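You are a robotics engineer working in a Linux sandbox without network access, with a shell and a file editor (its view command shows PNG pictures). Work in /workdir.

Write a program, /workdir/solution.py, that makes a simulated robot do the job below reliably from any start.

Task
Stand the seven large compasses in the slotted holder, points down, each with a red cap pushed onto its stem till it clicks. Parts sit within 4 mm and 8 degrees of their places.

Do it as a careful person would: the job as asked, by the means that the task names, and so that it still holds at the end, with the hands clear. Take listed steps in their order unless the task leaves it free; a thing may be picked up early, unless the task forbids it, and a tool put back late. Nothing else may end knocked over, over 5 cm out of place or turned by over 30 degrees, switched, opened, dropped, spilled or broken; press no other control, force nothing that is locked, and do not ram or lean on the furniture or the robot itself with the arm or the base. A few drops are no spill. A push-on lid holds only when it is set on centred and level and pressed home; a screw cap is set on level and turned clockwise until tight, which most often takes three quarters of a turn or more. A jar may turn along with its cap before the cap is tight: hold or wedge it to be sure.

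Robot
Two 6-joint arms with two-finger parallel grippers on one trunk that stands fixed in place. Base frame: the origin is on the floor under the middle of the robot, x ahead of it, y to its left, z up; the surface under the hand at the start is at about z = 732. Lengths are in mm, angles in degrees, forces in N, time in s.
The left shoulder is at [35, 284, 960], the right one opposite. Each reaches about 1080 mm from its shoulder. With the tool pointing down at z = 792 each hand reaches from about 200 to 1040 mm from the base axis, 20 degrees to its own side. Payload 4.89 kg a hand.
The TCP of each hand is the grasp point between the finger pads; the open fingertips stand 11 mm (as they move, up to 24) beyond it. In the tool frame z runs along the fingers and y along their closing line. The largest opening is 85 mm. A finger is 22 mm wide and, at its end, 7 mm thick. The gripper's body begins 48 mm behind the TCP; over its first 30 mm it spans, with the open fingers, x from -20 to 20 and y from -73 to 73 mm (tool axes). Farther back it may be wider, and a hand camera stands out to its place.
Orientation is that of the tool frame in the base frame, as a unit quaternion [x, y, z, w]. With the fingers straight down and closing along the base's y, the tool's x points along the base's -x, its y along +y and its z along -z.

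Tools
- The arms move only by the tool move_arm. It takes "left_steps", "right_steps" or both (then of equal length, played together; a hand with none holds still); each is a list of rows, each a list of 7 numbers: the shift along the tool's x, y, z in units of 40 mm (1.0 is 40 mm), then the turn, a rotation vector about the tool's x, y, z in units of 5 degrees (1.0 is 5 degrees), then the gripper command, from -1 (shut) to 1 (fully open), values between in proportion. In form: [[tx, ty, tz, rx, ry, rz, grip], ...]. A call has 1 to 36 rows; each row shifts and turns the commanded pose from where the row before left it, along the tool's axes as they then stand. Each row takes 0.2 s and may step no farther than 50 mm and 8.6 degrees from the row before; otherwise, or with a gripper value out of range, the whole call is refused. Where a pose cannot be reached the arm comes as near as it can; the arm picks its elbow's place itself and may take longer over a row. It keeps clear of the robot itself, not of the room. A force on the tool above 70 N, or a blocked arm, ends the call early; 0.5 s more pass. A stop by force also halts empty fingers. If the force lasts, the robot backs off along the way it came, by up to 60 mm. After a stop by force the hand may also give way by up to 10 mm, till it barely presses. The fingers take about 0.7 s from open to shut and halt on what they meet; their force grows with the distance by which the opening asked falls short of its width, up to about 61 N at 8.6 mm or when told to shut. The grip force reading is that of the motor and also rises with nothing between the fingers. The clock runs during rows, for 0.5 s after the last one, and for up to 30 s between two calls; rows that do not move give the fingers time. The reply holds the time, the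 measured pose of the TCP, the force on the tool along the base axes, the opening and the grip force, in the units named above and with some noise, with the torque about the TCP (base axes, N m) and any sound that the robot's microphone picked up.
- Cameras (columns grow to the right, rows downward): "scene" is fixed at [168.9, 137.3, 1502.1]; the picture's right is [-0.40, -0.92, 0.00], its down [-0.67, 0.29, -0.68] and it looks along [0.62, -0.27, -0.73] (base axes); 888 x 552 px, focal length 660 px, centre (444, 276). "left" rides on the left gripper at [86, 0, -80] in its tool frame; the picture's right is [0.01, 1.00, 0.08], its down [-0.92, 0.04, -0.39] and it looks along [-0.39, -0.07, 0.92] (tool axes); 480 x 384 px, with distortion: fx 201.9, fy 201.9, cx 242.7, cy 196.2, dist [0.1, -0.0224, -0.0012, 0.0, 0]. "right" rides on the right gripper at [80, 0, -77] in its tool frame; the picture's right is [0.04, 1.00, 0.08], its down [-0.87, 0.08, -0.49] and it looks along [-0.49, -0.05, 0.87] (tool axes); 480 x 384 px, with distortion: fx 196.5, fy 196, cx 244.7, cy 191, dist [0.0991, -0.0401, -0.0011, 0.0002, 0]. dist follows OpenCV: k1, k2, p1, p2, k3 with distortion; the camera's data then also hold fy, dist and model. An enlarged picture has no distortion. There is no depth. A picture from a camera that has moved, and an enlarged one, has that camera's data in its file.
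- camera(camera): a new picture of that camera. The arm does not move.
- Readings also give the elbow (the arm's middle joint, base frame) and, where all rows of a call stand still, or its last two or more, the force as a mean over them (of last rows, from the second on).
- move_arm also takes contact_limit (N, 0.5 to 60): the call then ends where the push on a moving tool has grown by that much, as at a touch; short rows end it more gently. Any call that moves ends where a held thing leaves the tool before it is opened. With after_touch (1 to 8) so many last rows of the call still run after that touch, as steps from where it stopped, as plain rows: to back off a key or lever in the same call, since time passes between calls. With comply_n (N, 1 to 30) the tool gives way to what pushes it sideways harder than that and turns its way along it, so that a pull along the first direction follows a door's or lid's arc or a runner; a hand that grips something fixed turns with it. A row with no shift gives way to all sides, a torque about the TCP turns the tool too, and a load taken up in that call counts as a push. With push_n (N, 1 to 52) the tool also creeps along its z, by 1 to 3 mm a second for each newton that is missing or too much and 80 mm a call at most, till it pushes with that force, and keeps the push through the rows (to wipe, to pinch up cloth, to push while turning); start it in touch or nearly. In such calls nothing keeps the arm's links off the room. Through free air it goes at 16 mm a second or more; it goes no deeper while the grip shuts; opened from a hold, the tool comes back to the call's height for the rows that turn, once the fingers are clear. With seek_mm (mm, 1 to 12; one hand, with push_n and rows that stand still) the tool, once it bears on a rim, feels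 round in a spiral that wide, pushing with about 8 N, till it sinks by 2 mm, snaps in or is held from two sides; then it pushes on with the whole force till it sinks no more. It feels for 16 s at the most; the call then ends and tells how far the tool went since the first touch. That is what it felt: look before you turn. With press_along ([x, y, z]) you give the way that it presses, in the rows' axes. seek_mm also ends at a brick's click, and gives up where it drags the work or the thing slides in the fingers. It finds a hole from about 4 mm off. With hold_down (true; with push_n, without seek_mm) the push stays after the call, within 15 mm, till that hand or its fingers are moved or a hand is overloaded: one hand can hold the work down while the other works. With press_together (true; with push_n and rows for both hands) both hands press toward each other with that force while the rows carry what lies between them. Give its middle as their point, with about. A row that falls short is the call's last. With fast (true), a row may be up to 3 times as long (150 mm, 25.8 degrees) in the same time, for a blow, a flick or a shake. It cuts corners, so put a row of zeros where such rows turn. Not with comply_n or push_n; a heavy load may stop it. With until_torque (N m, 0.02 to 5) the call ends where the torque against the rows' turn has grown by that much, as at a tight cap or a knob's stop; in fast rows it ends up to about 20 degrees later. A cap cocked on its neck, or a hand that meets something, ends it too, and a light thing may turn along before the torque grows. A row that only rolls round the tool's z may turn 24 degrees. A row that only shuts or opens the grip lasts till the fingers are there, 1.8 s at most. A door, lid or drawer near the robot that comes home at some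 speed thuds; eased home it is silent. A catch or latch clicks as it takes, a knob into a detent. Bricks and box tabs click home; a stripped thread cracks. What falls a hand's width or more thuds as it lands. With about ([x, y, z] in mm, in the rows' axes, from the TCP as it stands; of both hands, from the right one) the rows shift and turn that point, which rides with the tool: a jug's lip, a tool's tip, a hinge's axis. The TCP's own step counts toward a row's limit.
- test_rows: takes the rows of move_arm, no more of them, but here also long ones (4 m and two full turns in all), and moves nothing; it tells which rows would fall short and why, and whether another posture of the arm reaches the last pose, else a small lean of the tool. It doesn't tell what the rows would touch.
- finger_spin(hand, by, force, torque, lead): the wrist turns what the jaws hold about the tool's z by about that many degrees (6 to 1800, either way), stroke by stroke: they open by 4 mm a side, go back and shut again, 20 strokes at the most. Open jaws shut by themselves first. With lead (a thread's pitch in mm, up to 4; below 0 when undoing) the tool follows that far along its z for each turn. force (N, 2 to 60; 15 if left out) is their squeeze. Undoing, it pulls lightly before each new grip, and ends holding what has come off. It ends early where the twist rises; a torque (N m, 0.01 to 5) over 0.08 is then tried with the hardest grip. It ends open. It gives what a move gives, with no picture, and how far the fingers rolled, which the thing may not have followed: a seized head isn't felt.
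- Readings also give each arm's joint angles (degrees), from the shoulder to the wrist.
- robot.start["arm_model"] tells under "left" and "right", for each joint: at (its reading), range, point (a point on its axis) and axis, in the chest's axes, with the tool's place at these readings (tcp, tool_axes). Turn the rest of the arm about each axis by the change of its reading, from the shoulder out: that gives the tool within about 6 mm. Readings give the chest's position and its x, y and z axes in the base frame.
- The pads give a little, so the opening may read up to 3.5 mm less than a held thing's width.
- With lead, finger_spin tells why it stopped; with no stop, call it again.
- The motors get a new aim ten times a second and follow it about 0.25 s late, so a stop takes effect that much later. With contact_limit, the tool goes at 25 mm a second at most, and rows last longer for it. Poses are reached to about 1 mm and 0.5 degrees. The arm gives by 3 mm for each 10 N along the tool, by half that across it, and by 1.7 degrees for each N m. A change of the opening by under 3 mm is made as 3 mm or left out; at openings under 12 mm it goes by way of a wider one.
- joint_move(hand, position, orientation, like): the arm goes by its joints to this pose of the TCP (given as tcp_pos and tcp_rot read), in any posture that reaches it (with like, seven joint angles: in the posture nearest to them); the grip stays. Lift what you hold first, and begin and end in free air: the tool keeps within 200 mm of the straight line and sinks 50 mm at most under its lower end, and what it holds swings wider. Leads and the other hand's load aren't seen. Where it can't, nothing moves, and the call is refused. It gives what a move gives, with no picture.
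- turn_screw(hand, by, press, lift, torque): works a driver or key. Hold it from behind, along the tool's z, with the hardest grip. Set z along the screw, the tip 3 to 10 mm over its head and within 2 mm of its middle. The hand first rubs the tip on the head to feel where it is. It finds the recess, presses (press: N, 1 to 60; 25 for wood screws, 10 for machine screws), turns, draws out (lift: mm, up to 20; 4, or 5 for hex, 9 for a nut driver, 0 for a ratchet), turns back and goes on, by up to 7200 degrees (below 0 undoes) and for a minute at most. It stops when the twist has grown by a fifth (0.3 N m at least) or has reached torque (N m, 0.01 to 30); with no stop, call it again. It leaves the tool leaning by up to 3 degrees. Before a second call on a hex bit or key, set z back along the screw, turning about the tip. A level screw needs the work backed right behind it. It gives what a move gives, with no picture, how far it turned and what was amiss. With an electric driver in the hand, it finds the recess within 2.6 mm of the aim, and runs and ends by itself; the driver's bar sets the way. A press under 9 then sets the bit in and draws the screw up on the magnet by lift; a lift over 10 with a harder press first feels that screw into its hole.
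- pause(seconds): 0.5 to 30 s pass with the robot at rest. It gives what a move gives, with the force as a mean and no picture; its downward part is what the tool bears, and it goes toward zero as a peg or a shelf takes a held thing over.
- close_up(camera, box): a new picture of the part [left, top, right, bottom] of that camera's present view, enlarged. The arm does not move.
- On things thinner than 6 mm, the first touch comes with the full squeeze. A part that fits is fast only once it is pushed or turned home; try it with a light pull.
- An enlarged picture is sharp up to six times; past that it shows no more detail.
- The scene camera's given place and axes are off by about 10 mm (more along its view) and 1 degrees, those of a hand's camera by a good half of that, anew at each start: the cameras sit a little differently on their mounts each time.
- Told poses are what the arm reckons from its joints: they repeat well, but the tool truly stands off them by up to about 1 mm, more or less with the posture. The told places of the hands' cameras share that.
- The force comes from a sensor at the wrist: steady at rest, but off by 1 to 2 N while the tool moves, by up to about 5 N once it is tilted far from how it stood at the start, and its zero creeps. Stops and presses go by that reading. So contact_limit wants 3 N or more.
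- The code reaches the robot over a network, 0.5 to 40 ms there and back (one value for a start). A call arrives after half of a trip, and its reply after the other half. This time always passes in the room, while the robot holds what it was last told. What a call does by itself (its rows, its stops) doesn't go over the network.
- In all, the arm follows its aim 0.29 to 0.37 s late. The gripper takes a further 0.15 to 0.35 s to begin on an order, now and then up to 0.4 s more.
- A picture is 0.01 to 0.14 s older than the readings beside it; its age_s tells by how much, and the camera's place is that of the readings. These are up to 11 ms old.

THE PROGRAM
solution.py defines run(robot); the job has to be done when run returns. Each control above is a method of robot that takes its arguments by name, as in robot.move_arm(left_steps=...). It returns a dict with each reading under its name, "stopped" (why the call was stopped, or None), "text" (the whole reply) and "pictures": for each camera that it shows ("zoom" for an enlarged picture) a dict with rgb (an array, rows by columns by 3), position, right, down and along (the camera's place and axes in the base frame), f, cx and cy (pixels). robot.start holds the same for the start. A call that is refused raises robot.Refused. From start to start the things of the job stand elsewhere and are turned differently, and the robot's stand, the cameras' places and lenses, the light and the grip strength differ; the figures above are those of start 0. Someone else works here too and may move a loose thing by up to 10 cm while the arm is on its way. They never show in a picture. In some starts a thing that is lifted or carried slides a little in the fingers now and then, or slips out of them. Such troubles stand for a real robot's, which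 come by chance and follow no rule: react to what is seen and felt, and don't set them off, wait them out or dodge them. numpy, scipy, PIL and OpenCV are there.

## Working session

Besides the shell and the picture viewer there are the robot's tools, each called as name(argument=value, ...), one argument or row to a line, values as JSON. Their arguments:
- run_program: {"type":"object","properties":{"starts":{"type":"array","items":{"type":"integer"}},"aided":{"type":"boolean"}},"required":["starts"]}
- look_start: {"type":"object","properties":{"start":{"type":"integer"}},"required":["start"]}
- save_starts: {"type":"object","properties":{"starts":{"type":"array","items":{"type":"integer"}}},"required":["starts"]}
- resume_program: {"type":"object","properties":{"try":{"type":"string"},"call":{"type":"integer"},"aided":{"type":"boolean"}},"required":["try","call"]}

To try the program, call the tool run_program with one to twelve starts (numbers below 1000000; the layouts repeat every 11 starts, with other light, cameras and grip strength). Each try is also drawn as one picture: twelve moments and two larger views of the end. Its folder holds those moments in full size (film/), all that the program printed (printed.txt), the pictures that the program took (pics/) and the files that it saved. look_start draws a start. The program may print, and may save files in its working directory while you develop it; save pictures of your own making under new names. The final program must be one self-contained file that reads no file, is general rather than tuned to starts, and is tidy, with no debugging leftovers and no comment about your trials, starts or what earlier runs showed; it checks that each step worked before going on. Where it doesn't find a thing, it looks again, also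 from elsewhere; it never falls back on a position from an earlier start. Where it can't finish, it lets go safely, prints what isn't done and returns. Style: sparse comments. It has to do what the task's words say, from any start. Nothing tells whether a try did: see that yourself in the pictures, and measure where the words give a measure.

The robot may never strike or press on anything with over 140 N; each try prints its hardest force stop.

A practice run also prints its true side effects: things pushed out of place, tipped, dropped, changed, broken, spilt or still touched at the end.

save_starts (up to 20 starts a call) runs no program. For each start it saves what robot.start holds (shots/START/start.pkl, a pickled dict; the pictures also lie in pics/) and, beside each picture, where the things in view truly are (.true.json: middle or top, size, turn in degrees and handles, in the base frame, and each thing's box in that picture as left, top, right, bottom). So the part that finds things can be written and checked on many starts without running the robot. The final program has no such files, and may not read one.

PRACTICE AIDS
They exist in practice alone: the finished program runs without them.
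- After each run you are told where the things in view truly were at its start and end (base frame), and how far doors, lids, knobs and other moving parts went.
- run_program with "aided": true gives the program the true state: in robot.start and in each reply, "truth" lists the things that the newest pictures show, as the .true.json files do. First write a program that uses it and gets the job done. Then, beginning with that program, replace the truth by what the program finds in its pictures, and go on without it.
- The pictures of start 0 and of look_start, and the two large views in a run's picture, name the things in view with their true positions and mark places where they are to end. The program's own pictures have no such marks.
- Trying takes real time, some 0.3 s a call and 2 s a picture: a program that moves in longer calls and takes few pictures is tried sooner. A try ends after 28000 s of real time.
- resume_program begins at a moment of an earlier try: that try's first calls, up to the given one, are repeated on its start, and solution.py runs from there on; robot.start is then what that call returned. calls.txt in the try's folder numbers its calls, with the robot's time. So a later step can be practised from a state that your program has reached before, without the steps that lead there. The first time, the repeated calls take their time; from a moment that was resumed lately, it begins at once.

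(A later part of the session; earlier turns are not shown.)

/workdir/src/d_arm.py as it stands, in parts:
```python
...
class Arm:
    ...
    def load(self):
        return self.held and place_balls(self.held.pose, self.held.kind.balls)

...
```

run_program(
  starts=[33,34,35,47,37,38,28,40,41,42,32],
)

```text
start 33: the program ran to its end; ended at 1179 s after 744 calls; force stops 0; side effects: none; picture: runs/037_start33/film.png
truly, at the start (base frame, mm): large compass middle [988.0, -45.0, 750.0], turned 174.0 degrees; large compass middle [948.0, -63.0, 750.0], turned -7.0 degrees; large compass middle [888.0, -60.0, 750.0], turned -171.0 degrees; large compass middle [851.0, -52.0, 750.0], turned 178.0 degrees; large compass middle [818.0, -49.0, 750.0], turned -11.0 degrees; large compass middle [773.0, -36.0, 750.0], turned 172.0 degrees; large compass middle [726.0, -48.0, 750.0], turned 177.0 degrees; red cap middle [659.0, -26.0, 736.0], turned 152.0 degrees; red cap middle [776.0, -215.0, 736.0], turned 75.0 degrees; red cap middle [449.0, -103.0, 736.0], turned -83.0 degrees; red cap middle [575.0, -223.0, 736.0], turned 111.0 degrees; red cap middle [755.0, -254.0, 742.0], turned -48.0 degrees; red cap middle [513.0, -122.0, 742.0], turned 51.0 degrees; red cap middle [431.0, -282.0, 736.0], turned 93.0 degrees; leaflet middle [751.0, -470.0, 855.0], turned -174.0 degrees; pencil leg middle [723.0, -21.0, 750.0], turned to -0.0 degrees (shut 0.0, open 60.0)
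truly, at the end (base frame, mm): large compass middle [640.0, -282.0, 822.0], turned -179.0 degrees; large compass middle [820.0, -280.0, 822.0], turned 1.0 degrees; large compass middle [595.0, -283.0, 822.0], turned -179.0 degrees; large compass middle [684.0, -283.0, 822.0], turned 180.0 degrees; large compass middle [729.0, -281.0, 822.0], turned 1.0 degrees; large compass middle [775.0, -280.0, 822.0], turned 179.0 degrees; large compass middle [865.0, -278.0, 822.0], turned -179.0 degrees; red cap middle [684.0, -283.0, 893.0], turned 106.0 degrees; red cap middle [729.0, -281.0, 893.0], turned 68.0 degrees; red cap middle [820.0, -280.0, 893.0], turned 103.0 degrees; red cap middle [640.0, -282.0, 893.0], turned 79.0 degrees; red cap middle [775.0, -280.0, 893.0], turned 98.0 degrees; red cap middle [865.0, -278.0, 893.0], turned 158.0 degrees; red cap middle [595.0, -283.0, 893.0], turned 66.0 degrees; pencil leg middle [590.0, -283.0, 795.0], turned to 0.0 degrees (shut 0.0, open 60.0); pencil leg middle [635.0, -283.0, 795.0], turned to 0.0 degrees (shut 0.0, open 60.0)
truly, parts that move: pencil leg turns from 0 (shut) to 60 (open) degrees: -0 at the start, -0 to 0.3 on the way, -0 at the end; pencil leg turns from 0 (shut) to 60 (open) degrees: -0 at the start, -0 to -0 on the way, -0 at the end; pencil leg turns from 0 (shut) to 60 (open) degrees: -0 at the start, -0 to -0 on the way, -0 at the end; pencil leg turns from 0 (shut) to 60 (open) degrees: 0 at the start, 0 to 0 on the way, 0 at the end; pencil leg turns from 0 (shut) to 60 (open) degrees: -0 at the start, -0 to -0 on the way, 0 at the end; pencil leg turns from 0 (shut) to 60 (open) degrees: 0.2 at the start, 0.2 to 0.2 on the way, 0.2 at the end; pencil leg turns from 0 (shut) to 60 (open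) degrees: 0.2 at the start, 0.2 to 0.2 on the way, 0.2 at the end; pencil leg turns from 0 (shut) to 60 (open) degrees: 0 at the start, 0 to 0 on the way, 0 at the end
Done: seven compasses stand in the holder, each with its cap clicked on.

start 34: the program ran to its end; ended at 1039 s after 600 calls; force stops 0; side effects: none; picture: runs/037_start34/film.png
truly, at the start (base frame, mm): large compass middle [727.0, 326.0, 740.0], turned -79.0 degrees; large compass middle [740.0, 264.0, 740.0], turned 99.0 degrees; large compass middle [727.0, 225.0, 740.0], turned -85.0 degrees; large compass middle [727.0, 187.0, 740.0], turned -99.0 degrees; large compass middle [728.0, 148.0, 740.0], turned 77.0 degrees; large compass middle [695.0, 100.0, 740.0], turned -86.0 degrees; large compass middle [724.0, 58.0, 740.0], turned -98.0 degrees; red cap middle [665.0, -270.0, 725.0], turned 81.0 degrees; red cap middle [791.0, -315.0, 725.0], turned -69.0 degrees; red cap middle [669.0, -156.0, 725.0], turned -34.0 degrees; red cap middle [828.0, -76.0, 725.0], turned 54.0 degrees; red cap middle [773.0, -242.0, 731.0], turned 44.0 degrees; red cap middle [752.0, -17.0, 725.0], turned -117.0 degrees; red cap middle [690.0, -117.0, 731.0], turned 90.0 degrees; pencil leg middle [701.0, 218.0, 740.0], turned to 0.0 degrees (shut 0.0, open 60.0); pencil leg middle [713.0, 265.0, 740.0], turned to 0.0 degrees (shut 0.0, open 60.0)
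truly, at the end (base frame, mm): large compass middle [902.0, 35.0, 811.0], turned -94.0 degrees; large compass middle [904.0, 125.0, 811.0], turned 86.0 degrees; large compass middle [904.0, 81.0, 811.0], turned -92.0 degrees; large compass middle [895.0, -143.0, 811.0], turned -92.0 degrees; large compass middle [901.0, -10.0, 811.0], turned 88.0 degrees; large compass middle [898.0, -55.0, 811.0], turned -92.0 degrees; large compass middle [897.0, -100.0, 811.0], turned -92.0 degrees; red cap middle [897.0, -100.0, 881.0], turned -158.0 degrees; red cap middle [902.0, 35.0, 881.0], turned -170.0 degrees; red cap middle [898.0, -55.0, 881.0], turned -158.0 degrees; red cap middle [904.0, 125.0, 881.0], turned 103.0 degrees; red cap middle [904.0, 81.0, 881.0], turned -136.0 degrees; red cap middle [901.0, -10.0, 881.0], turned -157.0 degrees; red cap middle [895.0, -143.0, 881.0], turned -136.0 degrees
truly, parts that move: pencil leg turns from 0 (shut) to 60 (open) degrees: 0 at the start, 0 to 0 on the way, 0 at the end; pencil leg turns from 0 (shut) to 60 (open) degrees: 0 at the start, 0 to 0 on the way, 0 at the end; pencil leg turns from 0 (shut) to 60 (open) degrees: 0 at the start, 0 to 0 on the way, 0 at the end; pencil leg turns from 0 (shut) to 60 (open) degrees: 0 at the start, 0 to 0 on the way, 0 at the end; pencil leg turns from 0 (shut) to 60 (open) degrees: 0 at the start, 0 to 0.1 on the way, 0 at the end; pencil leg turns from 0 (shut) to 60 (open) degrees: 0 at the start, 0 to 0 on the way, 0 at the end; pencil leg turns from 0 (shut) to 60 (open) degrees: 0 at the start, 0 to 0 on the way, 0 at the end; pencil leg turns from 0 (shut) to 60 (open) degrees: 0 at the start, 0 to 0 on the way, 0 at the end
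Done: seven compasses stand in the holder, each with its cap clicked on.

start 35: the program ran to its end; ended at 1896 s after 1246 calls; force stops 0; side effects: none; picture: runs/037_start35/film.png
truly, at the start (base frame, mm): large compass middle [1015.0, -57.0, 757.0], turned 175.0 degrees; large compass middle [984.0, -38.0, 757.0], turned -17.0 degrees; large compass middle [935.0, -41.0, 757.0], turned 164.0 degrees; large compass middle [899.0, -27.0, 757.0], turned 167.0 degrees; large compass middle [867.0, -9.0, 757.0], turned -20.0 degrees; large compass middle [827.0, 5.0, 757.0], turned 163.0 degrees; large compass middle [788.0, 17.0, 757.0], turned 161.0 degrees; red cap middle [617.0, -81.0, 741.0], turned 130.0 degrees; red cap middle [511.0, -251.0, 741.0], turned -8.0 degrees; red cap middle [699.0, -147.0, 741.0], turned 104.0 degrees; red cap middle [523.0, -20.0, 741.0], turned -27.0 degrees; red cap middle [699.0, -121.0, 741.0], turned 131.0 degrees; red cap middle [590.0, -132.0, 741.0], turned 97.0 degrees; red cap middle [650.0, -119.0, 741.0], turned -58.0 degrees; leaflet middle [865.0, -352.0, 876.0], turned -180.0 degrees; peg board middle [641.0, 39.0, 742.0], turned 21.0 degrees
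truly, at the end (base frame, mm): large compass middle [664.0, -201.0, 827.0], turned -173.0 degrees; large compass middle [798.0, -186.0, 827.0], turned 7.0 degrees; large compass middle [843.0, -182.0, 827.0], turned -174.0 degrees; large compass middle [708.0, -195.0, 827.0], turned -174.0 degrees; large compass middle [889.0, -177.0, 827.0], turned 6.0 degrees; large compass middle [753.0, -193.0, 827.0], turned -174.0 degrees; large compass middle [620.0, -207.0, 827.0], turned -174.0 degrees; red cap middle [753.0, -193.0, 897.0], turned 84.0 degrees; red cap middle [798.0, -186.0, 897.0], turned 120.0 degrees; red cap middle [889.0, -177.0, 897.0], turned -15.0 degrees; red cap middle [708.0, -195.0, 897.0], turned 42.0 degrees; red cap middle [620.0, -207.0, 897.0], turned 141.0 degrees; red cap middle [664.0, -201.0, 897.0], turned 83.0 degrees; red cap middle [843.0, -182.0, 897.0], turned 118.0 degrees; pencil leg middle [615.0, -207.0, 800.0], turned to 0.2 degrees (shut 0.0, open 60.0); pencil leg middle [660.0, -202.0, 800.0], turned to 0.1 degrees (shut 0.0, open 60.0)
truly, parts that move: pencil leg turns from 0 (shut) to 60 (open) degrees: -0 at the start, -0 to 0.2 on the way, 0 at the end; pencil leg turns from 0 (shut) to 60 (open) degrees: -0 at the start, -0 to -0 on the way, 0 at the end; pencil leg turns from 0 (shut) to 60 (open) degrees: 0 at the start, 0 to 0 on the way, 0 at the end; pencil leg turns from 0 (shut) to 60 (open) degrees: -0 at the start, -0 to -0 on the way, -0 at the end; pencil leg turns from 0 (shut) to 60 (open) degrees: -0 at the start, -0 to -0 on the way, 0 at the end; pencil leg turns from 0 (shut) to 60 (open) degrees: 0 at the start, 0 to 0 on the way, 0 at the end; pencil leg turns from 0 (shut) to 60 (open) degrees: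 0 at the start, 0 to 0 on the way, 0 at the end; pencil leg turns from 0 (shut) to 60 (open) degrees: 0.1 at the start, 0.1 to 0.1 on the way, 0.1 at the end
Done: seven compasses stand in the holder, each with its cap clicked on.

start 47: the program ran to its end; ended at 1631 s after 874 calls; force stops 0; side effects: none; picture: runs/037_start47/film.png
truly, at the start (base frame, mm): large compass middle [1068.0, -266.0, 759.0], turned 162.0 degrees; large compass middle [1014.0, -238.0, 758.0], turned -5.0 degrees; large compass middle [974.0, -253.0, 759.0], turned 172.0 degrees; large compass middle [936.0, -248.0, 759.0], turned 164.0 degrees; large compass middle [887.0, -227.0, 759.0], turned -7.0 degrees; large compass middle [836.0, -214.0, 758.0], turned 172.0 degrees; large compass middle [793.0, -217.0, 759.0], turned 168.0 degrees; red cap middle [698.0, -248.0, 744.0], turned 145.0 degrees; red cap middle [541.0, -365.0, 744.0], turned 1.0 degrees; red cap middle [617.0, -300.0, 750.0], turned -177.0 degrees; red cap middle [699.0, -144.0, 744.0], turned 105.0 degrees; red cap middle [859.0, -373.0, 744.0], turned -66.0 degrees; red cap middle [633.0, -125.0, 744.0], turned 43.0 degrees; red cap middle [560.0, -246.0, 750.0], turned 30.0 degrees; peg board middle [563.0, -273.0, 745.0], turned 172.0 degrees; pencil leg middle [794.0, -190.0, 758.0], turned to 0.0 degrees (shut 0.0, open 60.0)
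truly, at the end (base frame, mm): large compass middle [652.0, -430.0, 830.0], turned -179.0 degrees; large compass middle [877.0, -426.0, 830.0], turned -1.0 degrees; large compass middle [830.0, -427.0, 830.0], turned -179.0 degrees; large compass middle [786.0, -429.0, 830.0], turned -179.0 degrees; large compass middle [695.0, -432.0, 830.0], turned 2.0 degrees; large compass middle [741.0, -429.0, 830.0], turned -180.0 degrees; large compass middle [606.0, -434.0, 830.0], turned -179.0 degrees; red cap middle [741.0, -429.0, 900.0], turned 51.0 degrees; red cap middle [830.0, -427.0, 900.0], turned 49.0 degrees; red cap middle [652.0, -430.0, 900.0], turned 128.0 degrees; red cap middle [606.0, -434.0, 900.0], turned 155.0 degrees; red cap middle [877.0, -426.0, 900.0], turned 151.0 degrees; red cap middle [786.0, -429.0, 900.0], turned 58.0 degrees; red cap middle [695.0, -432.0, 900.0], turned 47.0 degrees; pencil leg middle [602.0, -434.0, 803.0], turned to 0.0 degrees (shut 0.0, open 60.0); peg board middle [564.0, -278.0, 745.0], turned 170.0 degrees
truly, parts that move: pencil leg turns from 0 (shut) to 60 (open) degrees: 0 at the start, 0 to 0.1 on the way, 0 at the end; pencil leg turns from 0 (shut) to 60 (open) degrees: 0 at the start, 0 to 0 on the way, 0 at the end; pencil leg turns from 0 (shut) to 60 (open) degrees: 0 at the start, 0 to 0 on the way, 0 at the end; pencil leg turns from 0 (shut) to 60 (open) degrees: 0 at the start, 0 to 0 on the way, 0 at the end; pencil leg turns from 0 (shut) to 60 (open) degrees: -0 at the start, -0 to -0 on the way, -0 at the end; pencil leg turns from 0 (shut) to 60 (open) degrees: -0 at the start, -0 to -0 on the way, -0 at the end; pencil leg turns from 0 (shut) to 60 (open) degrees: 0 at the start, 0 to 0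 on the way, 0 at the end; pencil leg turns from 0 (shut) to 60 (open) degrees: -0 at the start, -0 to -0 on the way, -0 at the end
Done: seven compasses stand in the holder, each with its cap clicked on.

start 37: the program ran to its end; ended at 1269 s after 737 calls; force stops 0; side effects: none; picture: runs/037_start37/film.png
truly, at the start (base frame, mm): large compass middle [1023.0, -137.0, 756.0], turned -178.0 degrees; large compass middle [987.0, -117.0, 759.0], turned -2.0 degrees; large compass middle [951.0, -124.0, 759.0], turned 171.0 degrees; large compass middle [901.0, -115.0, 759.0], turned 179.0 degrees; large compass middle [851.0, -123.0, 759.0], turned 5.0 degrees; large compass middle [815.0, -114.0, 759.0], turned 180.0 degrees; large compass middle [768.0, -91.0, 759.0], turned -178.0 degrees; red cap middle [675.0, -36.0, 743.0], turned 9.0 degrees; red cap middle [613.0, -57.0, 743.0], turned -130.0 degrees; red cap middle [694.0, -91.0, 743.0], turned 1.0 degrees; red cap middle [527.0, -51.0, 743.0], turned 50.0 degrees; red cap middle [629.0, -257.0, 747.0], turned 122.0 degrees; red cap middle [532.0, -95.0, 743.0], turned 110.0 degrees; red cap middle [523.0, -344.0, 743.0], turned 127.0 degrees; leaflet middle [770.0, -456.0, 863.0], turned 179.0 degrees; peg board middle [513.0, -153.0, 744.0], turned -178.0 degrees
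truly, at the end (base frame, mm): large compass middle [867.0, -293.0, 829.0], turned 179.0 degrees; large compass middle [689.0, -291.0, 829.0], turned 0.0 degrees; large compass middle [597.0, -291.0, 829.0], turned 179.0 degrees; large compass middle [644.0, -291.0, 829.0], turned 180.0 degrees; large compass middle [732.0, -292.0, 829.0], turned 1.0 degrees; large compass middle [777.0, -292.0, 829.0], turned 180.0 degrees; large compass middle [823.0, -293.0, 829.0], turned -180.0 degrees; red cap middle [732.0, -292.0, 900.0], turned 77.0 degrees; red cap middle [644.0, -291.0, 900.0], turned 78.0 degrees; red cap middle [777.0, -292.0, 900.0], turned 78.0 degrees; red cap middle [597.0, -291.0, 900.0], turned 76.0 degrees; red cap middle [867.0, -293.0, 900.0], turned 69.0 degrees; red cap middle [823.0, -293.0, 900.0], turned 22.0 degrees; red cap middle [689.0, -291.0, 900.0], turned 77.0 degrees; pencil leg middle [592.0, -291.0, 802.0], turned to -0.0 degrees (shut 0.0, open 60.0); pencil leg middle [639.0, -291.0, 802.0], turned to 0.1 degrees (shut 0.0, open 60.0)
truly, parts that move: pencil leg turns from 0 (shut) to 60 (open) degrees: 0 at the start, 0 to 0.7 on the way, 0.1 at the end; pencil leg turns from 0 (shut) to 60 (open) degrees: 0 at the start, 0 to 0 on the way, 0 at the end; pencil leg turns from 0 (shut) to 60 (open) degrees: 0 at the start, 0 to 0 on the way, 0 at the end; pencil leg turns from 0 (shut) to 60 (open) degrees: 0 at the start, 0 to 0 on the way, -0 at the end; pencil leg turns from 0 (shut) to 60 (open) degrees: 0 at the start, 0 to 0 on the way, 0 at the end; pencil leg turns from 0 (shut) to 60 (open) degrees: 0 at the start, 0 to 0 on the way, 0 at the end; pencil leg turns from 0 (shut) to 60 (open) degrees: 0 at the start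, 0 to 0 on the way, 0 at the end; pencil leg turns from 0 (shut) to 60 (open) degrees: 0 at the start, 0 to 0 on the way, 0 at the end
Done: seven compasses stand in the holder, each with its cap clicked on.

start 38: the program ran to its end; ended at 1380 s after 787 calls; force stops 0; side effects: none; picture: runs/037_start38/film.png
truly, at the start (base frame, mm): large compass middle [1061.0, -200.0, 750.0], turned -176.0 degrees; large compass middle [1026.0, -202.0, 750.0], turned -6.0 degrees; large compass middle [982.0, -198.0, 750.0], turned 176.0 degrees; large compass middle [937.0, -201.0, 750.0], turned -176.0 degrees; large compass middle [900.0, -205.0, 750.0], turned -6.0 degrees; large compass middle [850.0, -188.0, 750.0], turned 176.0 degrees; large compass middle [807.0, -184.0, 750.0], turned 174.0 degrees; red cap middle [534.0, -180.0, 741.0], turned -180.0 degrees; red cap middle [529.0, -295.0, 735.0], turned -21.0 degrees; red cap middle [516.0, -234.0, 741.0], turned 126.0 degrees; red cap middle [515.0, -345.0, 735.0], turned 81.0 degrees; red cap middle [412.0, -154.0, 735.0], turned 49.0 degrees; red cap middle [435.0, -264.0, 735.0], turned 131.0 degrees; red cap middle [718.0, -264.0, 735.0], turned -97.0 degrees; leaflet middle [610.0, -542.0, 868.0], turned -173.0 degrees; peg board middle [574.0, -202.0, 736.0], turned -168.0 degrees
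truly, at the end (base frame, mm): large compass middle [828.0, -349.0, 821.0], turned -179.0 degrees; large compass middle [784.0, -348.0, 821.0], turned 1.0 degrees; large compass middle [738.0, -349.0, 821.0], turned -176.0 degrees; large compass middle [694.0, -349.0, 821.0], turned -178.0 degrees; large compass middle [873.0, -348.0, 821.0], turned 1.0 degrees; large compass middle [603.0, -350.0, 821.0], turned 179.0 degrees; large compass middle [648.0, -350.0, 821.0], turned -179.0 degrees; red cap middle [738.0, -349.0, 891.0], turned 77.0 degrees; red cap middle [873.0, -348.0, 891.0], turned 159.0 degrees; red cap middle [603.0, -350.0, 891.0], turned 146.0 degrees; red cap middle [828.0, -349.0, 891.0], turned 80.0 degrees; red cap middle [694.0, -349.0, 891.0], turned 91.0 degrees; red cap middle [648.0, -350.0, 891.0], turned 70.0 degrees; red cap middle [784.0, -348.0, 891.0], turned 81.0 degrees; pencil leg middle [599.0, -350.0, 794.0], turned to -0.0 degrees (shut 0.0, open 60.0); pencil leg middle [644.0, -350.0, 794.0], turned to 0.0 degrees (shut 0.0, open 60.0)
truly, parts that move: pencil leg turns from 0 (shut) to 60 (open) degrees: -0 at the start, -0 to -0 on the way, -0 at the end; pencil leg turns from 0 (shut) to 60 (open) degrees: -0 at the start, -0 to -0 on the way, 0 at the end; pencil leg turns from 0 (shut) to 60 (open) degrees: -0 at the start, -0 to -0 on the way, 0 at the end; pencil leg turns from 0 (shut) to 60 (open) degrees: -0 at the start, -0 to -0 on the way, 0 at the end; pencil leg turns from 0 (shut) to 60 (open) degrees: -0 at the start, -0 to -0 on the way, 0 at the end; pencil leg turns from 0 (shut) to 60 (open) degrees: -0 at the start, -0 to -0 on the way, 0 at the end; pencil leg turns from 0 (shut) to 60 (open) degrees: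 0 at the start, 0 to 0 on the way, 0 at the end; pencil leg turns from 0 (shut) to 60 (open) degrees: 0 at the start, 0 to 0 on the way, 0 at the end
Done: seven compasses stand in the holder, each with its cap clicked on.

start 28: the program ran to its end; ended at 1410 s after 773 calls; force stops 0; side effects: none; picture: runs/037_start28/film.png
truly, at the start (base frame, mm): large compass middle [1023.0, -168.0, 758.0], turned 175.0 degrees; large compass middle [976.0, -160.0, 758.0], turned 2.0 degrees; large compass middle [918.0, -126.0, 758.0], turned 179.0 degrees; large compass middle [879.0, -147.0, 758.0], turned -176.0 degrees; large compass middle [842.0, -149.0, 758.0], turned -12.0 degrees; large compass middle [801.0, -137.0, 758.0], turned 170.0 degrees; large compass middle [764.0, -124.0, 758.0], turned 171.0 degrees; red cap middle [666.0, -5.0, 743.0], turned 92.0 degrees; red cap middle [567.0, -111.0, 749.0], turned 143.0 degrees; red cap middle [425.0, -253.0, 743.0], turned -115.0 degrees; red cap middle [600.0, -31.0, 743.0], turned -31.0 degrees; red cap middle [612.0, -226.0, 743.0], turned 31.0 degrees; red cap middle [695.0, -209.0, 743.0], turned 170.0 degrees; red cap middle [600.0, 68.0, 743.0], turned 2.0 degrees; peg board middle [580.0, -138.0, 744.0], turned 177.0 degrees; pencil leg middle [764.0, -97.0, 758.0], turned to 0.0 degrees (shut 0.0, open 60.0)
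truly, at the end (base frame, mm): large compass middle [802.0, -279.0, 829.0], turned 180.0 degrees; large compass middle [712.0, -280.0, 829.0], turned -1.0 degrees; large compass middle [577.0, -278.0, 829.0], turned 178.0 degrees; large compass middle [757.0, -278.0, 829.0], turned 179.0 degrees; large compass middle [849.0, -279.0, 829.0], turned -1.0 degrees; large compass middle [668.0, -278.0, 829.0], turned 180.0 degrees; large compass middle [622.0, -279.0, 829.0], turned -179.0 degrees; red cap middle [622.0, -279.0, 899.0], turned 78.0 degrees; red cap middle [577.0, -278.0, 899.0], turned 53.0 degrees; red cap middle [757.0, -278.0, 899.0], turned 100.0 degrees; red cap middle [668.0, -278.0, 899.0], turned 69.0 degrees; red cap middle [849.0, -279.0, 899.0], turned 23.0 degrees; red cap middle [802.0, -279.0, 899.0], turned 70.0 degrees; red cap middle [712.0, -280.0, 899.0], turned 78.0 degrees; pencil leg middle [573.0, -277.0, 802.0], turned to 0.0 degrees (shut 0.0, open 60.0); pencil leg middle [618.0, -279.0, 802.0], turned to -0.0 degrees (shut 0.0, open 60.0)
truly, parts that move: pencil leg turns from 0 (shut) to 60 (open) degrees: 0 at the start, 0 to 0.2 on the way, -0 at the end; pencil leg turns from 0 (shut) to 60 (open) degrees: -0 at the start, -0 to -0 on the way, 0 at the end; pencil leg turns from 0 (shut) to 60 (open) degrees: -0 at the start, -0 to -0 on the way, 0 at the end; pencil leg turns from 0 (shut) to 60 (open) degrees: 0 at the start, 0 to 0 on the way, 0 at the end; pencil leg turns from 0 (shut) to 60 (open) degrees: 0 at the start, 0 to 0 on the way, 0 at the end; pencil leg turns from 0 (shut) to 60 (open) degrees: 0 at the start, 0 to 0 on the way, 0 at the end; pencil leg turns from 0 (shut) to 60 (open) degrees: 0 at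 the start, 0 to 0 on the way, 0 at the end; pencil leg turns from 0 (shut) to 60 (open) degrees: 0 at the start, 0 to 0 on the way, 0 at the end
Done: seven compasses stand in the holder, each with its cap clicked on.

start 40: the program ran to its end; ended at 1131 s after 651 calls; force stops 0; side effects: none; picture: runs/037_start40/film.png
truly, at the start (base frame, mm): large compass middle [1048.0, -234.0, 752.0], turned 155.0 degrees; large compass middle [1012.0, -212.0, 752.0], turned -22.0 degrees; large compass middle [971.0, -190.0, 752.0], turned 160.0 degrees; large compass middle [929.0, -181.0, 752.0], turned 159.0 degrees; large compass middle [886.0, -178.0, 752.0], turned -15.0 degrees; large compass middle [855.0, -147.0, 752.0], turned 147.0 degrees; large compass middle [809.0, -148.0, 752.0], turned 148.0 degrees; red cap middle [676.0, -248.0, 743.0], turned 170.0 degrees; red cap middle [445.0, -132.0, 737.0], turned -71.0 degrees; red cap middle [618.0, -118.0, 737.0], turned 167.0 degrees; red cap middle [612.0, -162.0, 737.0], turned 20.0 degrees; red cap middle [717.0, -191.0, 737.0], turned 120.0 degrees; red cap middle [712.0, -58.0, 737.0], turned 20.0 degrees; red cap middle [538.0, -290.0, 743.0], turned 155.0 degrees; leaflet middle [801.0, -537.0, 864.0], turned -179.0 degrees; peg board middle [599.0, -245.0, 738.0], turned -155.0 degrees
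truly, at the end (base frame, mm): large compass middle [785.0, -355.0, 822.0], turned -176.0 degrees; large compass middle [874.0, -349.0, 822.0], turned 4.0 degrees; large compass middle [829.0, -353.0, 822.0], turned -176.0 degrees; large compass middle [695.0, -361.0, 822.0], turned -176.0 degrees; large compass middle [738.0, -359.0, 822.0], turned 4.0 degrees; large compass middle [918.0, -347.0, 822.0], turned -176.0 degrees; large compass middle [650.0, -364.0, 822.0], turned -176.0 degrees; red cap middle [650.0, -364.0, 893.0], turned 61.0 degrees; red cap middle [829.0, -353.0, 893.0], turned 82.0 degrees; red cap middle [785.0, -355.0, 893.0], turned 81.0 degrees; red cap middle [874.0, -349.0, 893.0], turned 81.0 degrees; red cap middle [918.0, -347.0, 893.0], turned 93.0 degrees; red cap middle [738.0, -359.0, 893.0], turned 96.0 degrees; red cap middle [695.0, -361.0, 893.0], turned 117.0 degrees; pencil leg middle [646.0, -364.0, 796.0], turned to 0.0 degrees (shut 0.0, open 60.0); pencil leg middle [691.0, -362.0, 796.0], turned to 0.1 degrees (shut 0.0, open 60.0)
truly, parts that move: pencil leg turns from 0 (shut) to 60 (open) degrees: -0 at the start, -0 to 0.4 on the way, 0.1 at the end; pencil leg turns from 0 (shut) to 60 (open) degrees: -0 at the start, -0 to -0 on the way, 0 at the end; pencil leg turns from 0 (shut) to 60 (open) degrees: 0 at the start, 0 to 0 on the way, 0 at the end; pencil leg turns from 0 (shut) to 60 (open) degrees: -0 at the start, -0 to -0 on the way, 0 at the end; pencil leg turns from 0 (shut) to 60 (open) degrees: 0 at the start, 0 to 0 on the way, 0 at the end; pencil leg turns from 0 (shut) to 60 (open) degrees: -0 at the start, -0 to -0 on the way, -0 at the end; pencil leg turns from 0 (shut) to 60 (open) degrees: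 0.2 at the start, 0.2 to 0.2 on the way, 0.2 at the end; pencil leg turns from 0 (shut) to 60 (open) degrees: 0.2 at the start, 0.2 to 0.2 on the way, 0.2 at the end
Done: seven compasses stand in the holder, each with its cap clicked on.

start 41: the program ran to its end; ended at 940 s after 566 calls; force stops 0; side effects: none; picture: runs/037_start41/film.png
truly, at the start (base frame, mm): large compass middle [773.0, 225.0, 742.0], turned -96.0 degrees; large compass middle [743.0, 173.0, 742.0], turned 89.0 degrees; large compass middle [724.0, 141.0, 742.0], turned -97.0 degrees; large compass middle [737.0, 102.0, 742.0], turned -102.0 degrees; large compass middle [748.0, 47.0, 742.0], turned 87.0 degrees; large compass middle [726.0, -4.0, 742.0], turned -106.0 degrees; large compass middle [734.0, -52.0, 742.0], turned -99.0 degrees; red cap middle [903.0, -244.0, 726.0], turned -117.0 degrees; red cap middle [813.0, -245.0, 731.0], turned -143.0 degrees; red cap middle [869.0, -127.0, 726.0], turned -73.0 degrees; red cap middle [654.0, -293.0, 726.0], turned -102.0 degrees; red cap middle [701.0, -346.0, 726.0], turned 45.0 degrees; red cap middle [718.0, -87.0, 726.0], turned 172.0 degrees; red cap middle [795.0, -132.0, 731.0], turned 172.0 degrees; pencil leg middle [746.0, 224.0, 742.0], turned to -0.0 degrees (shut 0.0, open 60.0); pencil leg middle [717.0, 178.0, 742.0], turned to 0.0 degrees (shut 0.0, open 60.0)
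truly, at the end (base frame, mm): large compass middle [953.0, -79.0, 812.0], turned -91.0 degrees; large compass middle [957.0, 56.0, 812.0], turned 90.0 degrees; large compass middle [956.0, 11.0, 812.0], turned -91.0 degrees; large compass middle [955.0, -35.0, 812.0], turned -91.0 degrees; large compass middle [951.0, -125.0, 812.0], turned 87.0 degrees; large compass middle [949.0, -169.0, 812.0], turned -93.0 degrees; large compass middle [959.0, 101.0, 812.0], turned -93.0 degrees; red cap middle [955.0, -35.0, 882.0], turned -158.0 degrees; red cap middle [949.0, -169.0, 882.0], turned -127.0 degrees; red cap middle [959.0, 101.0, 882.0], turned -179.0 degrees; red cap middle [956.0, 11.0, 882.0], turned -158.0 degrees; red cap middle [953.0, -79.0, 882.0], turned -159.0 degrees; red cap middle [957.0, 56.0, 882.0], turned -158.0 degrees; red cap middle [951.0, -125.0, 882.0], turned -135.0 degrees
truly, parts that move: pencil leg turns from 0 (shut) to 60 (open) degrees: -0 at the start, -0 to -0 on the way, 0 at the end; pencil leg turns from 0 (shut) to 60 (open) degrees: 0 at the start, 0 to 0 on the way, 0 at the end; pencil leg turns from 0 (shut) to 60 (open) degrees: 0 at the start, 0 to 0.3 on the way, 0 at the end; pencil leg turns from 0 (shut) to 60 (open) degrees: 0 at the start, 0 to 0 on the way, 0 at the end; pencil leg turns from 0 (shut) to 60 (open) degrees: 0 at the start, 0 to 0 on the way, 0 at the end; pencil leg turns from 0 (shut) to 60 (open) degrees: -0 at the start, -0 to -0 on the way, -0 at the end; pencil leg turns from 0 (shut) to 60 (open) degrees: 0 at the start, 0 to 0 on the way, 0 at the end; pencil leg turns from 0 (shut) to 60 (open) degrees: 0 at the start, 0 to 0 on the way, 0 at the end
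Done: seven compasses stand in the holder, each with its cap clicked on.

start 42: the program ran to its end; ended at 1097 s after 615 calls; force stops 0; side effects: none; picture: runs/037_start42/film.png
truly, at the start (base frame, mm): large compass middle [1014.0, -180.0, 754.0], turned 148.0 degrees; large compass middle [983.0, -169.0, 754.0], turned -42.0 degrees; large compass middle [929.0, -146.0, 754.0], turned 151.0 degrees; large compass middle [907.0, -123.0, 754.0], turned 141.0 degrees; large compass middle [855.0, -104.0, 754.0], turned -27.0 degrees; large compass middle [816.0, -75.0, 754.0], turned 146.0 degrees; large compass middle [775.0, -61.0, 754.0], turned 145.0 degrees; red cap middle [476.0, 58.0, 738.0], turned -86.0 degrees; red cap middle [573.0, -23.0, 738.0], turned 24.0 degrees; red cap middle [613.0, 94.0, 738.0], turned 57.0 degrees; red cap middle [534.0, -190.0, 738.0], turned 155.0 degrees; red cap middle [413.0, -205.0, 738.0], turned 111.0 degrees; red cap middle [505.0, 28.0, 738.0], turned 110.0 degrees; red cap middle [828.0, 34.0, 738.0], turned 148.0 degrees; leaflet middle [646.0, -423.0, 867.0], turned -175.0 degrees; peg board middle [558.0, -108.0, 739.0], turned -180.0 degrees
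truly, at the end (base frame, mm): large compass middle [843.0, -260.0, 824.0], turned -179.0 degrees; large compass middle [662.0, -261.0, 824.0], turned 1.0 degrees; large compass middle [754.0, -261.0, 824.0], turned -179.0 degrees; large compass middle [799.0, -259.0, 824.0], turned -180.0 degrees; large compass middle [708.0, -260.0, 824.0], turned 0.0 degrees; large compass middle [618.0, -261.0, 824.0], turned -179.0 degrees; large compass middle [573.0, -262.0, 824.0], turned -179.0 degrees; red cap middle [662.0, -261.0, 894.0], turned 69.0 degrees; red cap middle [708.0, -260.0, 894.0], turned 66.0 degrees; red cap middle [754.0, -261.0, 894.0], turned 78.0 degrees; red cap middle [799.0, -259.0, 894.0], turned 93.0 degrees; red cap middle [843.0, -260.0, 894.0], turned 91.0 degrees; red cap middle [573.0, -262.0, 894.0], turned 127.0 degrees; red cap middle [618.0, -261.0, 894.0], turned 78.0 degrees; pencil leg middle [569.0, -262.0, 797.0], turned to 0.1 degrees (shut 0.0, open 60.0); pencil leg middle [614.0, -261.0, 797.0], turned to 0.2 degrees (shut 0.0, open 60.0)
truly, parts that move: pencil leg turns from 0 (shut) to 60 (open) degrees: 0 at the start, 0 to 0 on the way, 0 at the end; pencil leg turns from 0 (shut) to 60 (open) degrees: 0 at the start, 0 to 0 on the way, 0 at the end; pencil leg turns from 0 (shut) to 60 (open) degrees: 0 at the start, 0 to 0.2 on the way, 0 at the end; pencil leg turns from 0 (shut) to 60 (open) degrees: 0 at the start, 0 to 0 on the way, 0 at the end; pencil leg turns from 0 (shut) to 60 (open) degrees: 0 at the start, 0 to 0 on the way, 0 at the end; pencil leg turns from 0 (shut) to 60 (open) degrees: 0 at the start, 0 to 0 on the way, 0 at the end; pencil leg turns from 0 (shut) to 60 (open) degrees: -0 at the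 start, -0 to -0 on the way, -0 at the end; pencil leg turns from 0 (shut) to 60 (open) degrees: -0 at the start, -0 to -0 on the way, -0 at the end
Done: seven compasses stand in the holder, each with its cap clicked on.

start 32: the program ran to its end; ended at 1593 s after 975 calls; force stops 0; side effects: none; picture: runs/037_start32/film.png
truly, at the start (base frame, mm): large compass middle [980.0, -40.0, 753.0], turned -171.0 degrees; large compass middle [942.0, -56.0, 752.0], turned 0.0 degrees; large compass middle [903.0, -66.0, 752.0], turned 173.0 degrees; large compass middle [858.0, -58.0, 752.0], turned -179.0 degrees; large compass middle [809.0, -66.0, 752.0], turned 6.0 degrees; large compass middle [773.0, -51.0, 753.0], turned -176.0 degrees; large compass middle [715.0, -73.0, 752.0], turned 172.0 degrees; red cap middle [627.0, -186.0, 736.0], turned 17.0 degrees; red cap middle [709.0, -198.0, 736.0], turned 178.0 degrees; red cap middle [444.0, -35.0, 736.0], turned 152.0 degrees; red cap middle [541.0, -54.0, 742.0], turned -98.0 degrees; red cap middle [435.0, -168.0, 736.0], turned 67.0 degrees; red cap middle [659.0, 29.0, 736.0], turned -104.0 degrees; red cap middle [467.0, -281.0, 736.0], turned 64.0 degrees; leaflet middle [840.0, -440.0, 858.0], turned 172.0 degrees; peg board middle [586.0, -59.0, 737.0], turned -177.0 degrees
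truly, at the end (base frame, mm): large compass middle [574.0, -263.0, 822.0], turned -171.0 degrees; large compass middle [753.0, -263.0, 822.0], turned -1.0 degrees; large compass middle [709.0, -264.0, 822.0], turned -179.0 degrees; large compass middle [799.0, -263.0, 822.0], turned 180.0 degrees; large compass middle [662.0, -264.0, 822.0], turned 1.0 degrees; large compass middle [618.0, -263.0, 822.0], turned 179.0 degrees; large compass middle [844.0, -262.0, 822.0], turned -179.0 degrees; red cap middle [753.0, -263.0, 893.0], turned 99.0 degrees; red cap middle [844.0, -262.0, 893.0], turned 69.0 degrees; red cap middle [662.0, -264.0, 893.0], turned 69.0 degrees; red cap middle [574.0, -263.0, 893.0], turned 169.0 degrees; red cap middle [618.0, -263.0, 893.0], turned 47.0 degrees; red cap middle [709.0, -264.0, 893.0], turned 90.0 degrees; red cap middle [799.0, -263.0, 893.0], turned 100.0 degrees; pencil leg middle [569.0, -264.0, 795.0], turned to 0.2 degrees (shut 0.0, open 60.0); pencil leg middle [614.0, -263.0, 795.0], turned to 0.0 degrees (shut 0.0, open 60.0)
truly, parts that move: pencil leg turns from 0 (shut) to 60 (open) degrees: -0 at the start, -0 to 0.4 on the way, 0 at the end; pencil leg turns from 0 (shut) to 60 (open) degrees: 0 at the start, 0 to 0 on the way, 0 at the end; pencil leg turns from 0 (shut) to 60 (open) degrees: -0 at the start, -0 to -0 on the way, -0 at the end; pencil leg turns from 0 (shut) to 60 (open) degrees: -0 at the start, -0 to -0 on the way, -0 at the end; pencil leg turns from 0 (shut) to 60 (open) degrees: 0 at the start, 0 to 0 on the way, 0 at the end; pencil leg turns from 0 (shut) to 60 (open) degrees: -0 at the start, -0 to -0 on the way, -0 at the end; pencil leg turns from 0 (shut) to 60 (open) degrees: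 0 at the start, 0 to 0 on the way, 0 at the end; pencil leg turns from 0 (shut) to 60 (open) degrees: 0 at the start, 0 to 0 on the way, 0 at the end
Done: seven compasses stand in the holder, each with its cap clicked on.
```

```bash
cd /workdir; tail -130 runs/037_start32/calls.txt | cut -c1-110 | awk 'NR%1==0' | grep -v close_up | tail -70; ls runs/037_start32/pics | wc -l; ls runs/037_start32/pics | sort -n | tail -4
```

```text
874 1446.2 s move_arm
877 1447.7 s move_arm
881 1454.8 s move_arm
882 1455.9 s move_arm
883 1457.0 s move_arm
884 1458.0 s move_arm
885 1460.6 s move_arm
886 1460.6 s camera
887 1463.6 s move_arm
888 1463.6 s camera
889 1467.8 s move_arm
890 1467.8 s camera
891 1472.9 s move_arm
892 1472.9 s camera
893 1475.9 s move_arm
894 1475.9 s camera
895 1478.2 s move_arm
896 1478.3 s camera
897 1481.3 s move_arm
898 1481.3 s camera
899 1485.4 s move_arm
900 1485.4 s camera
901 1490.5 s move_arm
902 1490.6 s camera
903 1493.5 s move_arm
904 1493.5 s camera
905 1493.6 s camera
909 1496.8 s move_arm
910 1501.3 s move_arm
914 1503.2 s move_arm
915 1506.1 s move_arm
916 1507.8 s move_arm
917 1510.3 s move_arm
918 1517.7 s move_arm
919 1523.6 s move_arm
923 1525.6 s move_arm
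924 1529.2 s move_arm
925 1530.5 s move_arm
926 1531.8 s move_arm
927 1533.0 s move_arm
928 1536.5 s move_arm
929 1537.6 s move_arm
930 1538.6 s move_arm
931 1539.7 s move_arm
932 1540.8 s move_arm
933 1541.8 s move_arm
934 1542.9 s move_arm
935 1544.0 s move_arm
936 1545.0 s move_arm
937 1546.1 s move_arm
938 1547.2 s move_arm
939 1548.2 s move_arm
940 1549.3 s move_arm
941 1551.0 s move_arm
942 1552.8 s move_arm
946 1557.9 s move_arm
947 1559.7 s move_arm
948 1565.7 s move_arm
949 1566.7 s move_arm
950 1572.1 s move_arm
953 1573.6 s move_arm
956 1575.1 s move_arm
959 1576.6 s move_arm
962 1578.7 s move_arm
965 1581.1 s move_arm
968 1582.6 s move_arm
972 1589.8 s move_arm
973 1590.8 s move_arm
974 1591.9 s move_arm
975 1593.0 s move_arm
766
1031_zoom.json
1031_zoom.png
1032_zoom.json
1032_zoom.png
```

View /workdir/runs/037_start32/film.png

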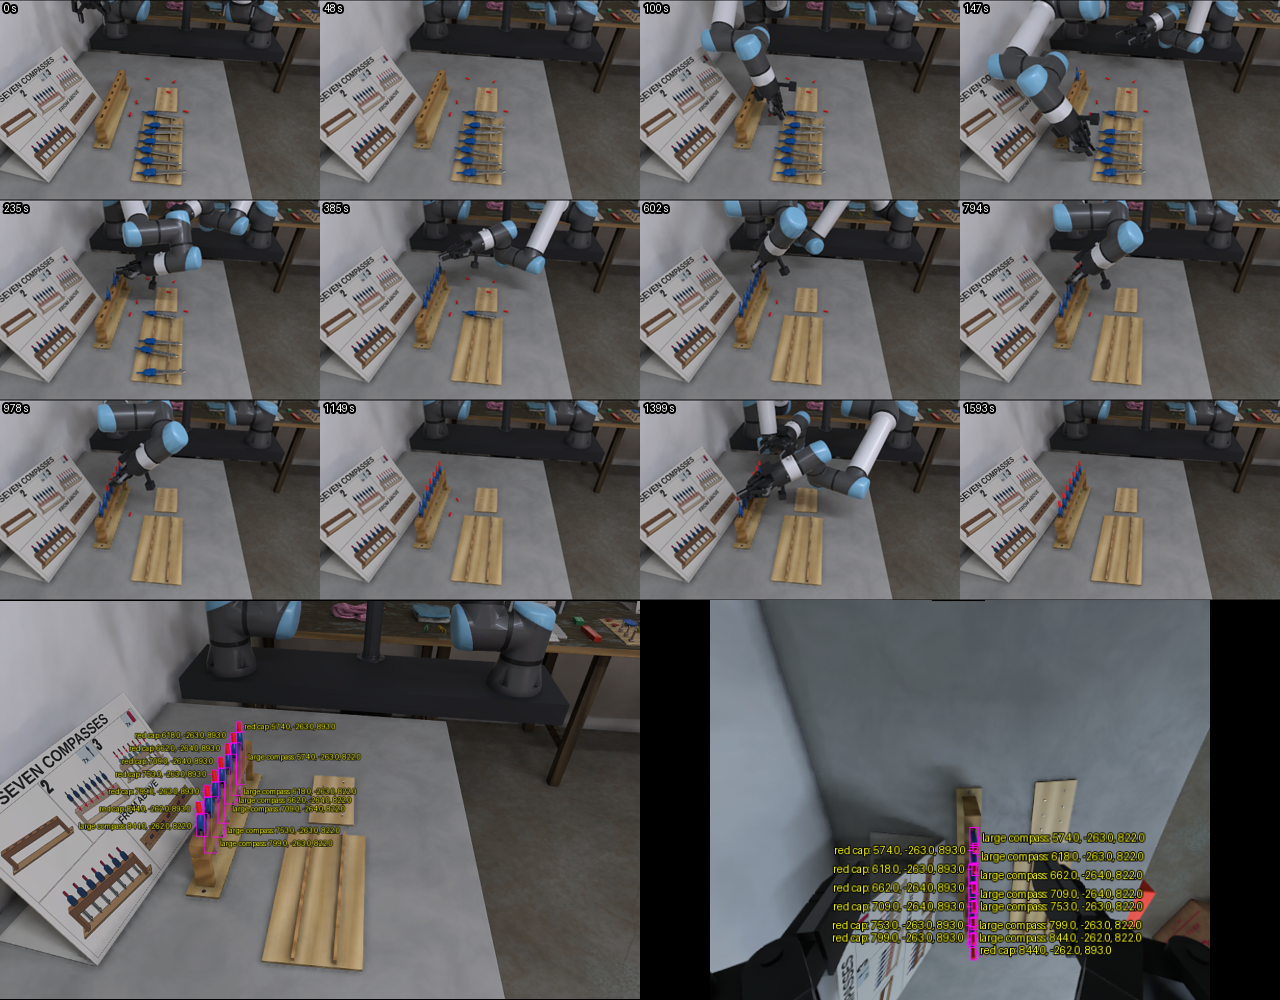

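```bash
cd /workdir; cat > /tmp/v.py <<'E'
import glob,os,json,numpy as np
from PIL import Image
run='runs/037_start32'
calls=[int(l.split()[0]) for l in open(run+'/calls.txt') if l.split() and l.split()[0].isdigit() and l.split()[-1] in('camera','close_up')]
fs=sorted([f for f in glob.glob(run+'/pics/*.png') if '/000_' not in f],key=lambda f:int(os.path.basename(f).split('_')[0]))
print(len(calls),len(fs))
F=dict(zip(calls[::-1],fs[::-1]))
ns=[951,952,954,955,957,958]
for n in ns:
    d=json.load(open(F[n][:-4]+'.json')); print(n,F[n],d['position'],d['f'])
ims=[np.array(Image.open(F[n]).convert('RGB').resize((480,384))) for n in ns]
Image.fromarray(np.vstack([np.hstack(ims[i::2]) for i in (0,1)])).save('/tmp/m2.png')
E
python /tmp/v.py
```

```text
380 380
951 runs/037_start32/pics/1011_zoom.png [1438.9, -18.6, 1413.4] 3982.0
952 runs/037_start32/pics/1012_zoom.png [577.3, -11.2, 1025.2] 1188.4
954 runs/037_start32/pics/1015_zoom.png [1438.9, -18.6, 1413.4] 3982.0
955 runs/037_start32/pics/1016_zoom.png [623.1, -11.4, 1024.6] 1174.2
957 runs/037_start32/pics/1018_zoom.png [1438.9, -18.6, 1413.4] 3982.0
958 runs/037_start32/pics/1019_zoom.png [667.1, -10.8, 1024.8] 1188.4
```

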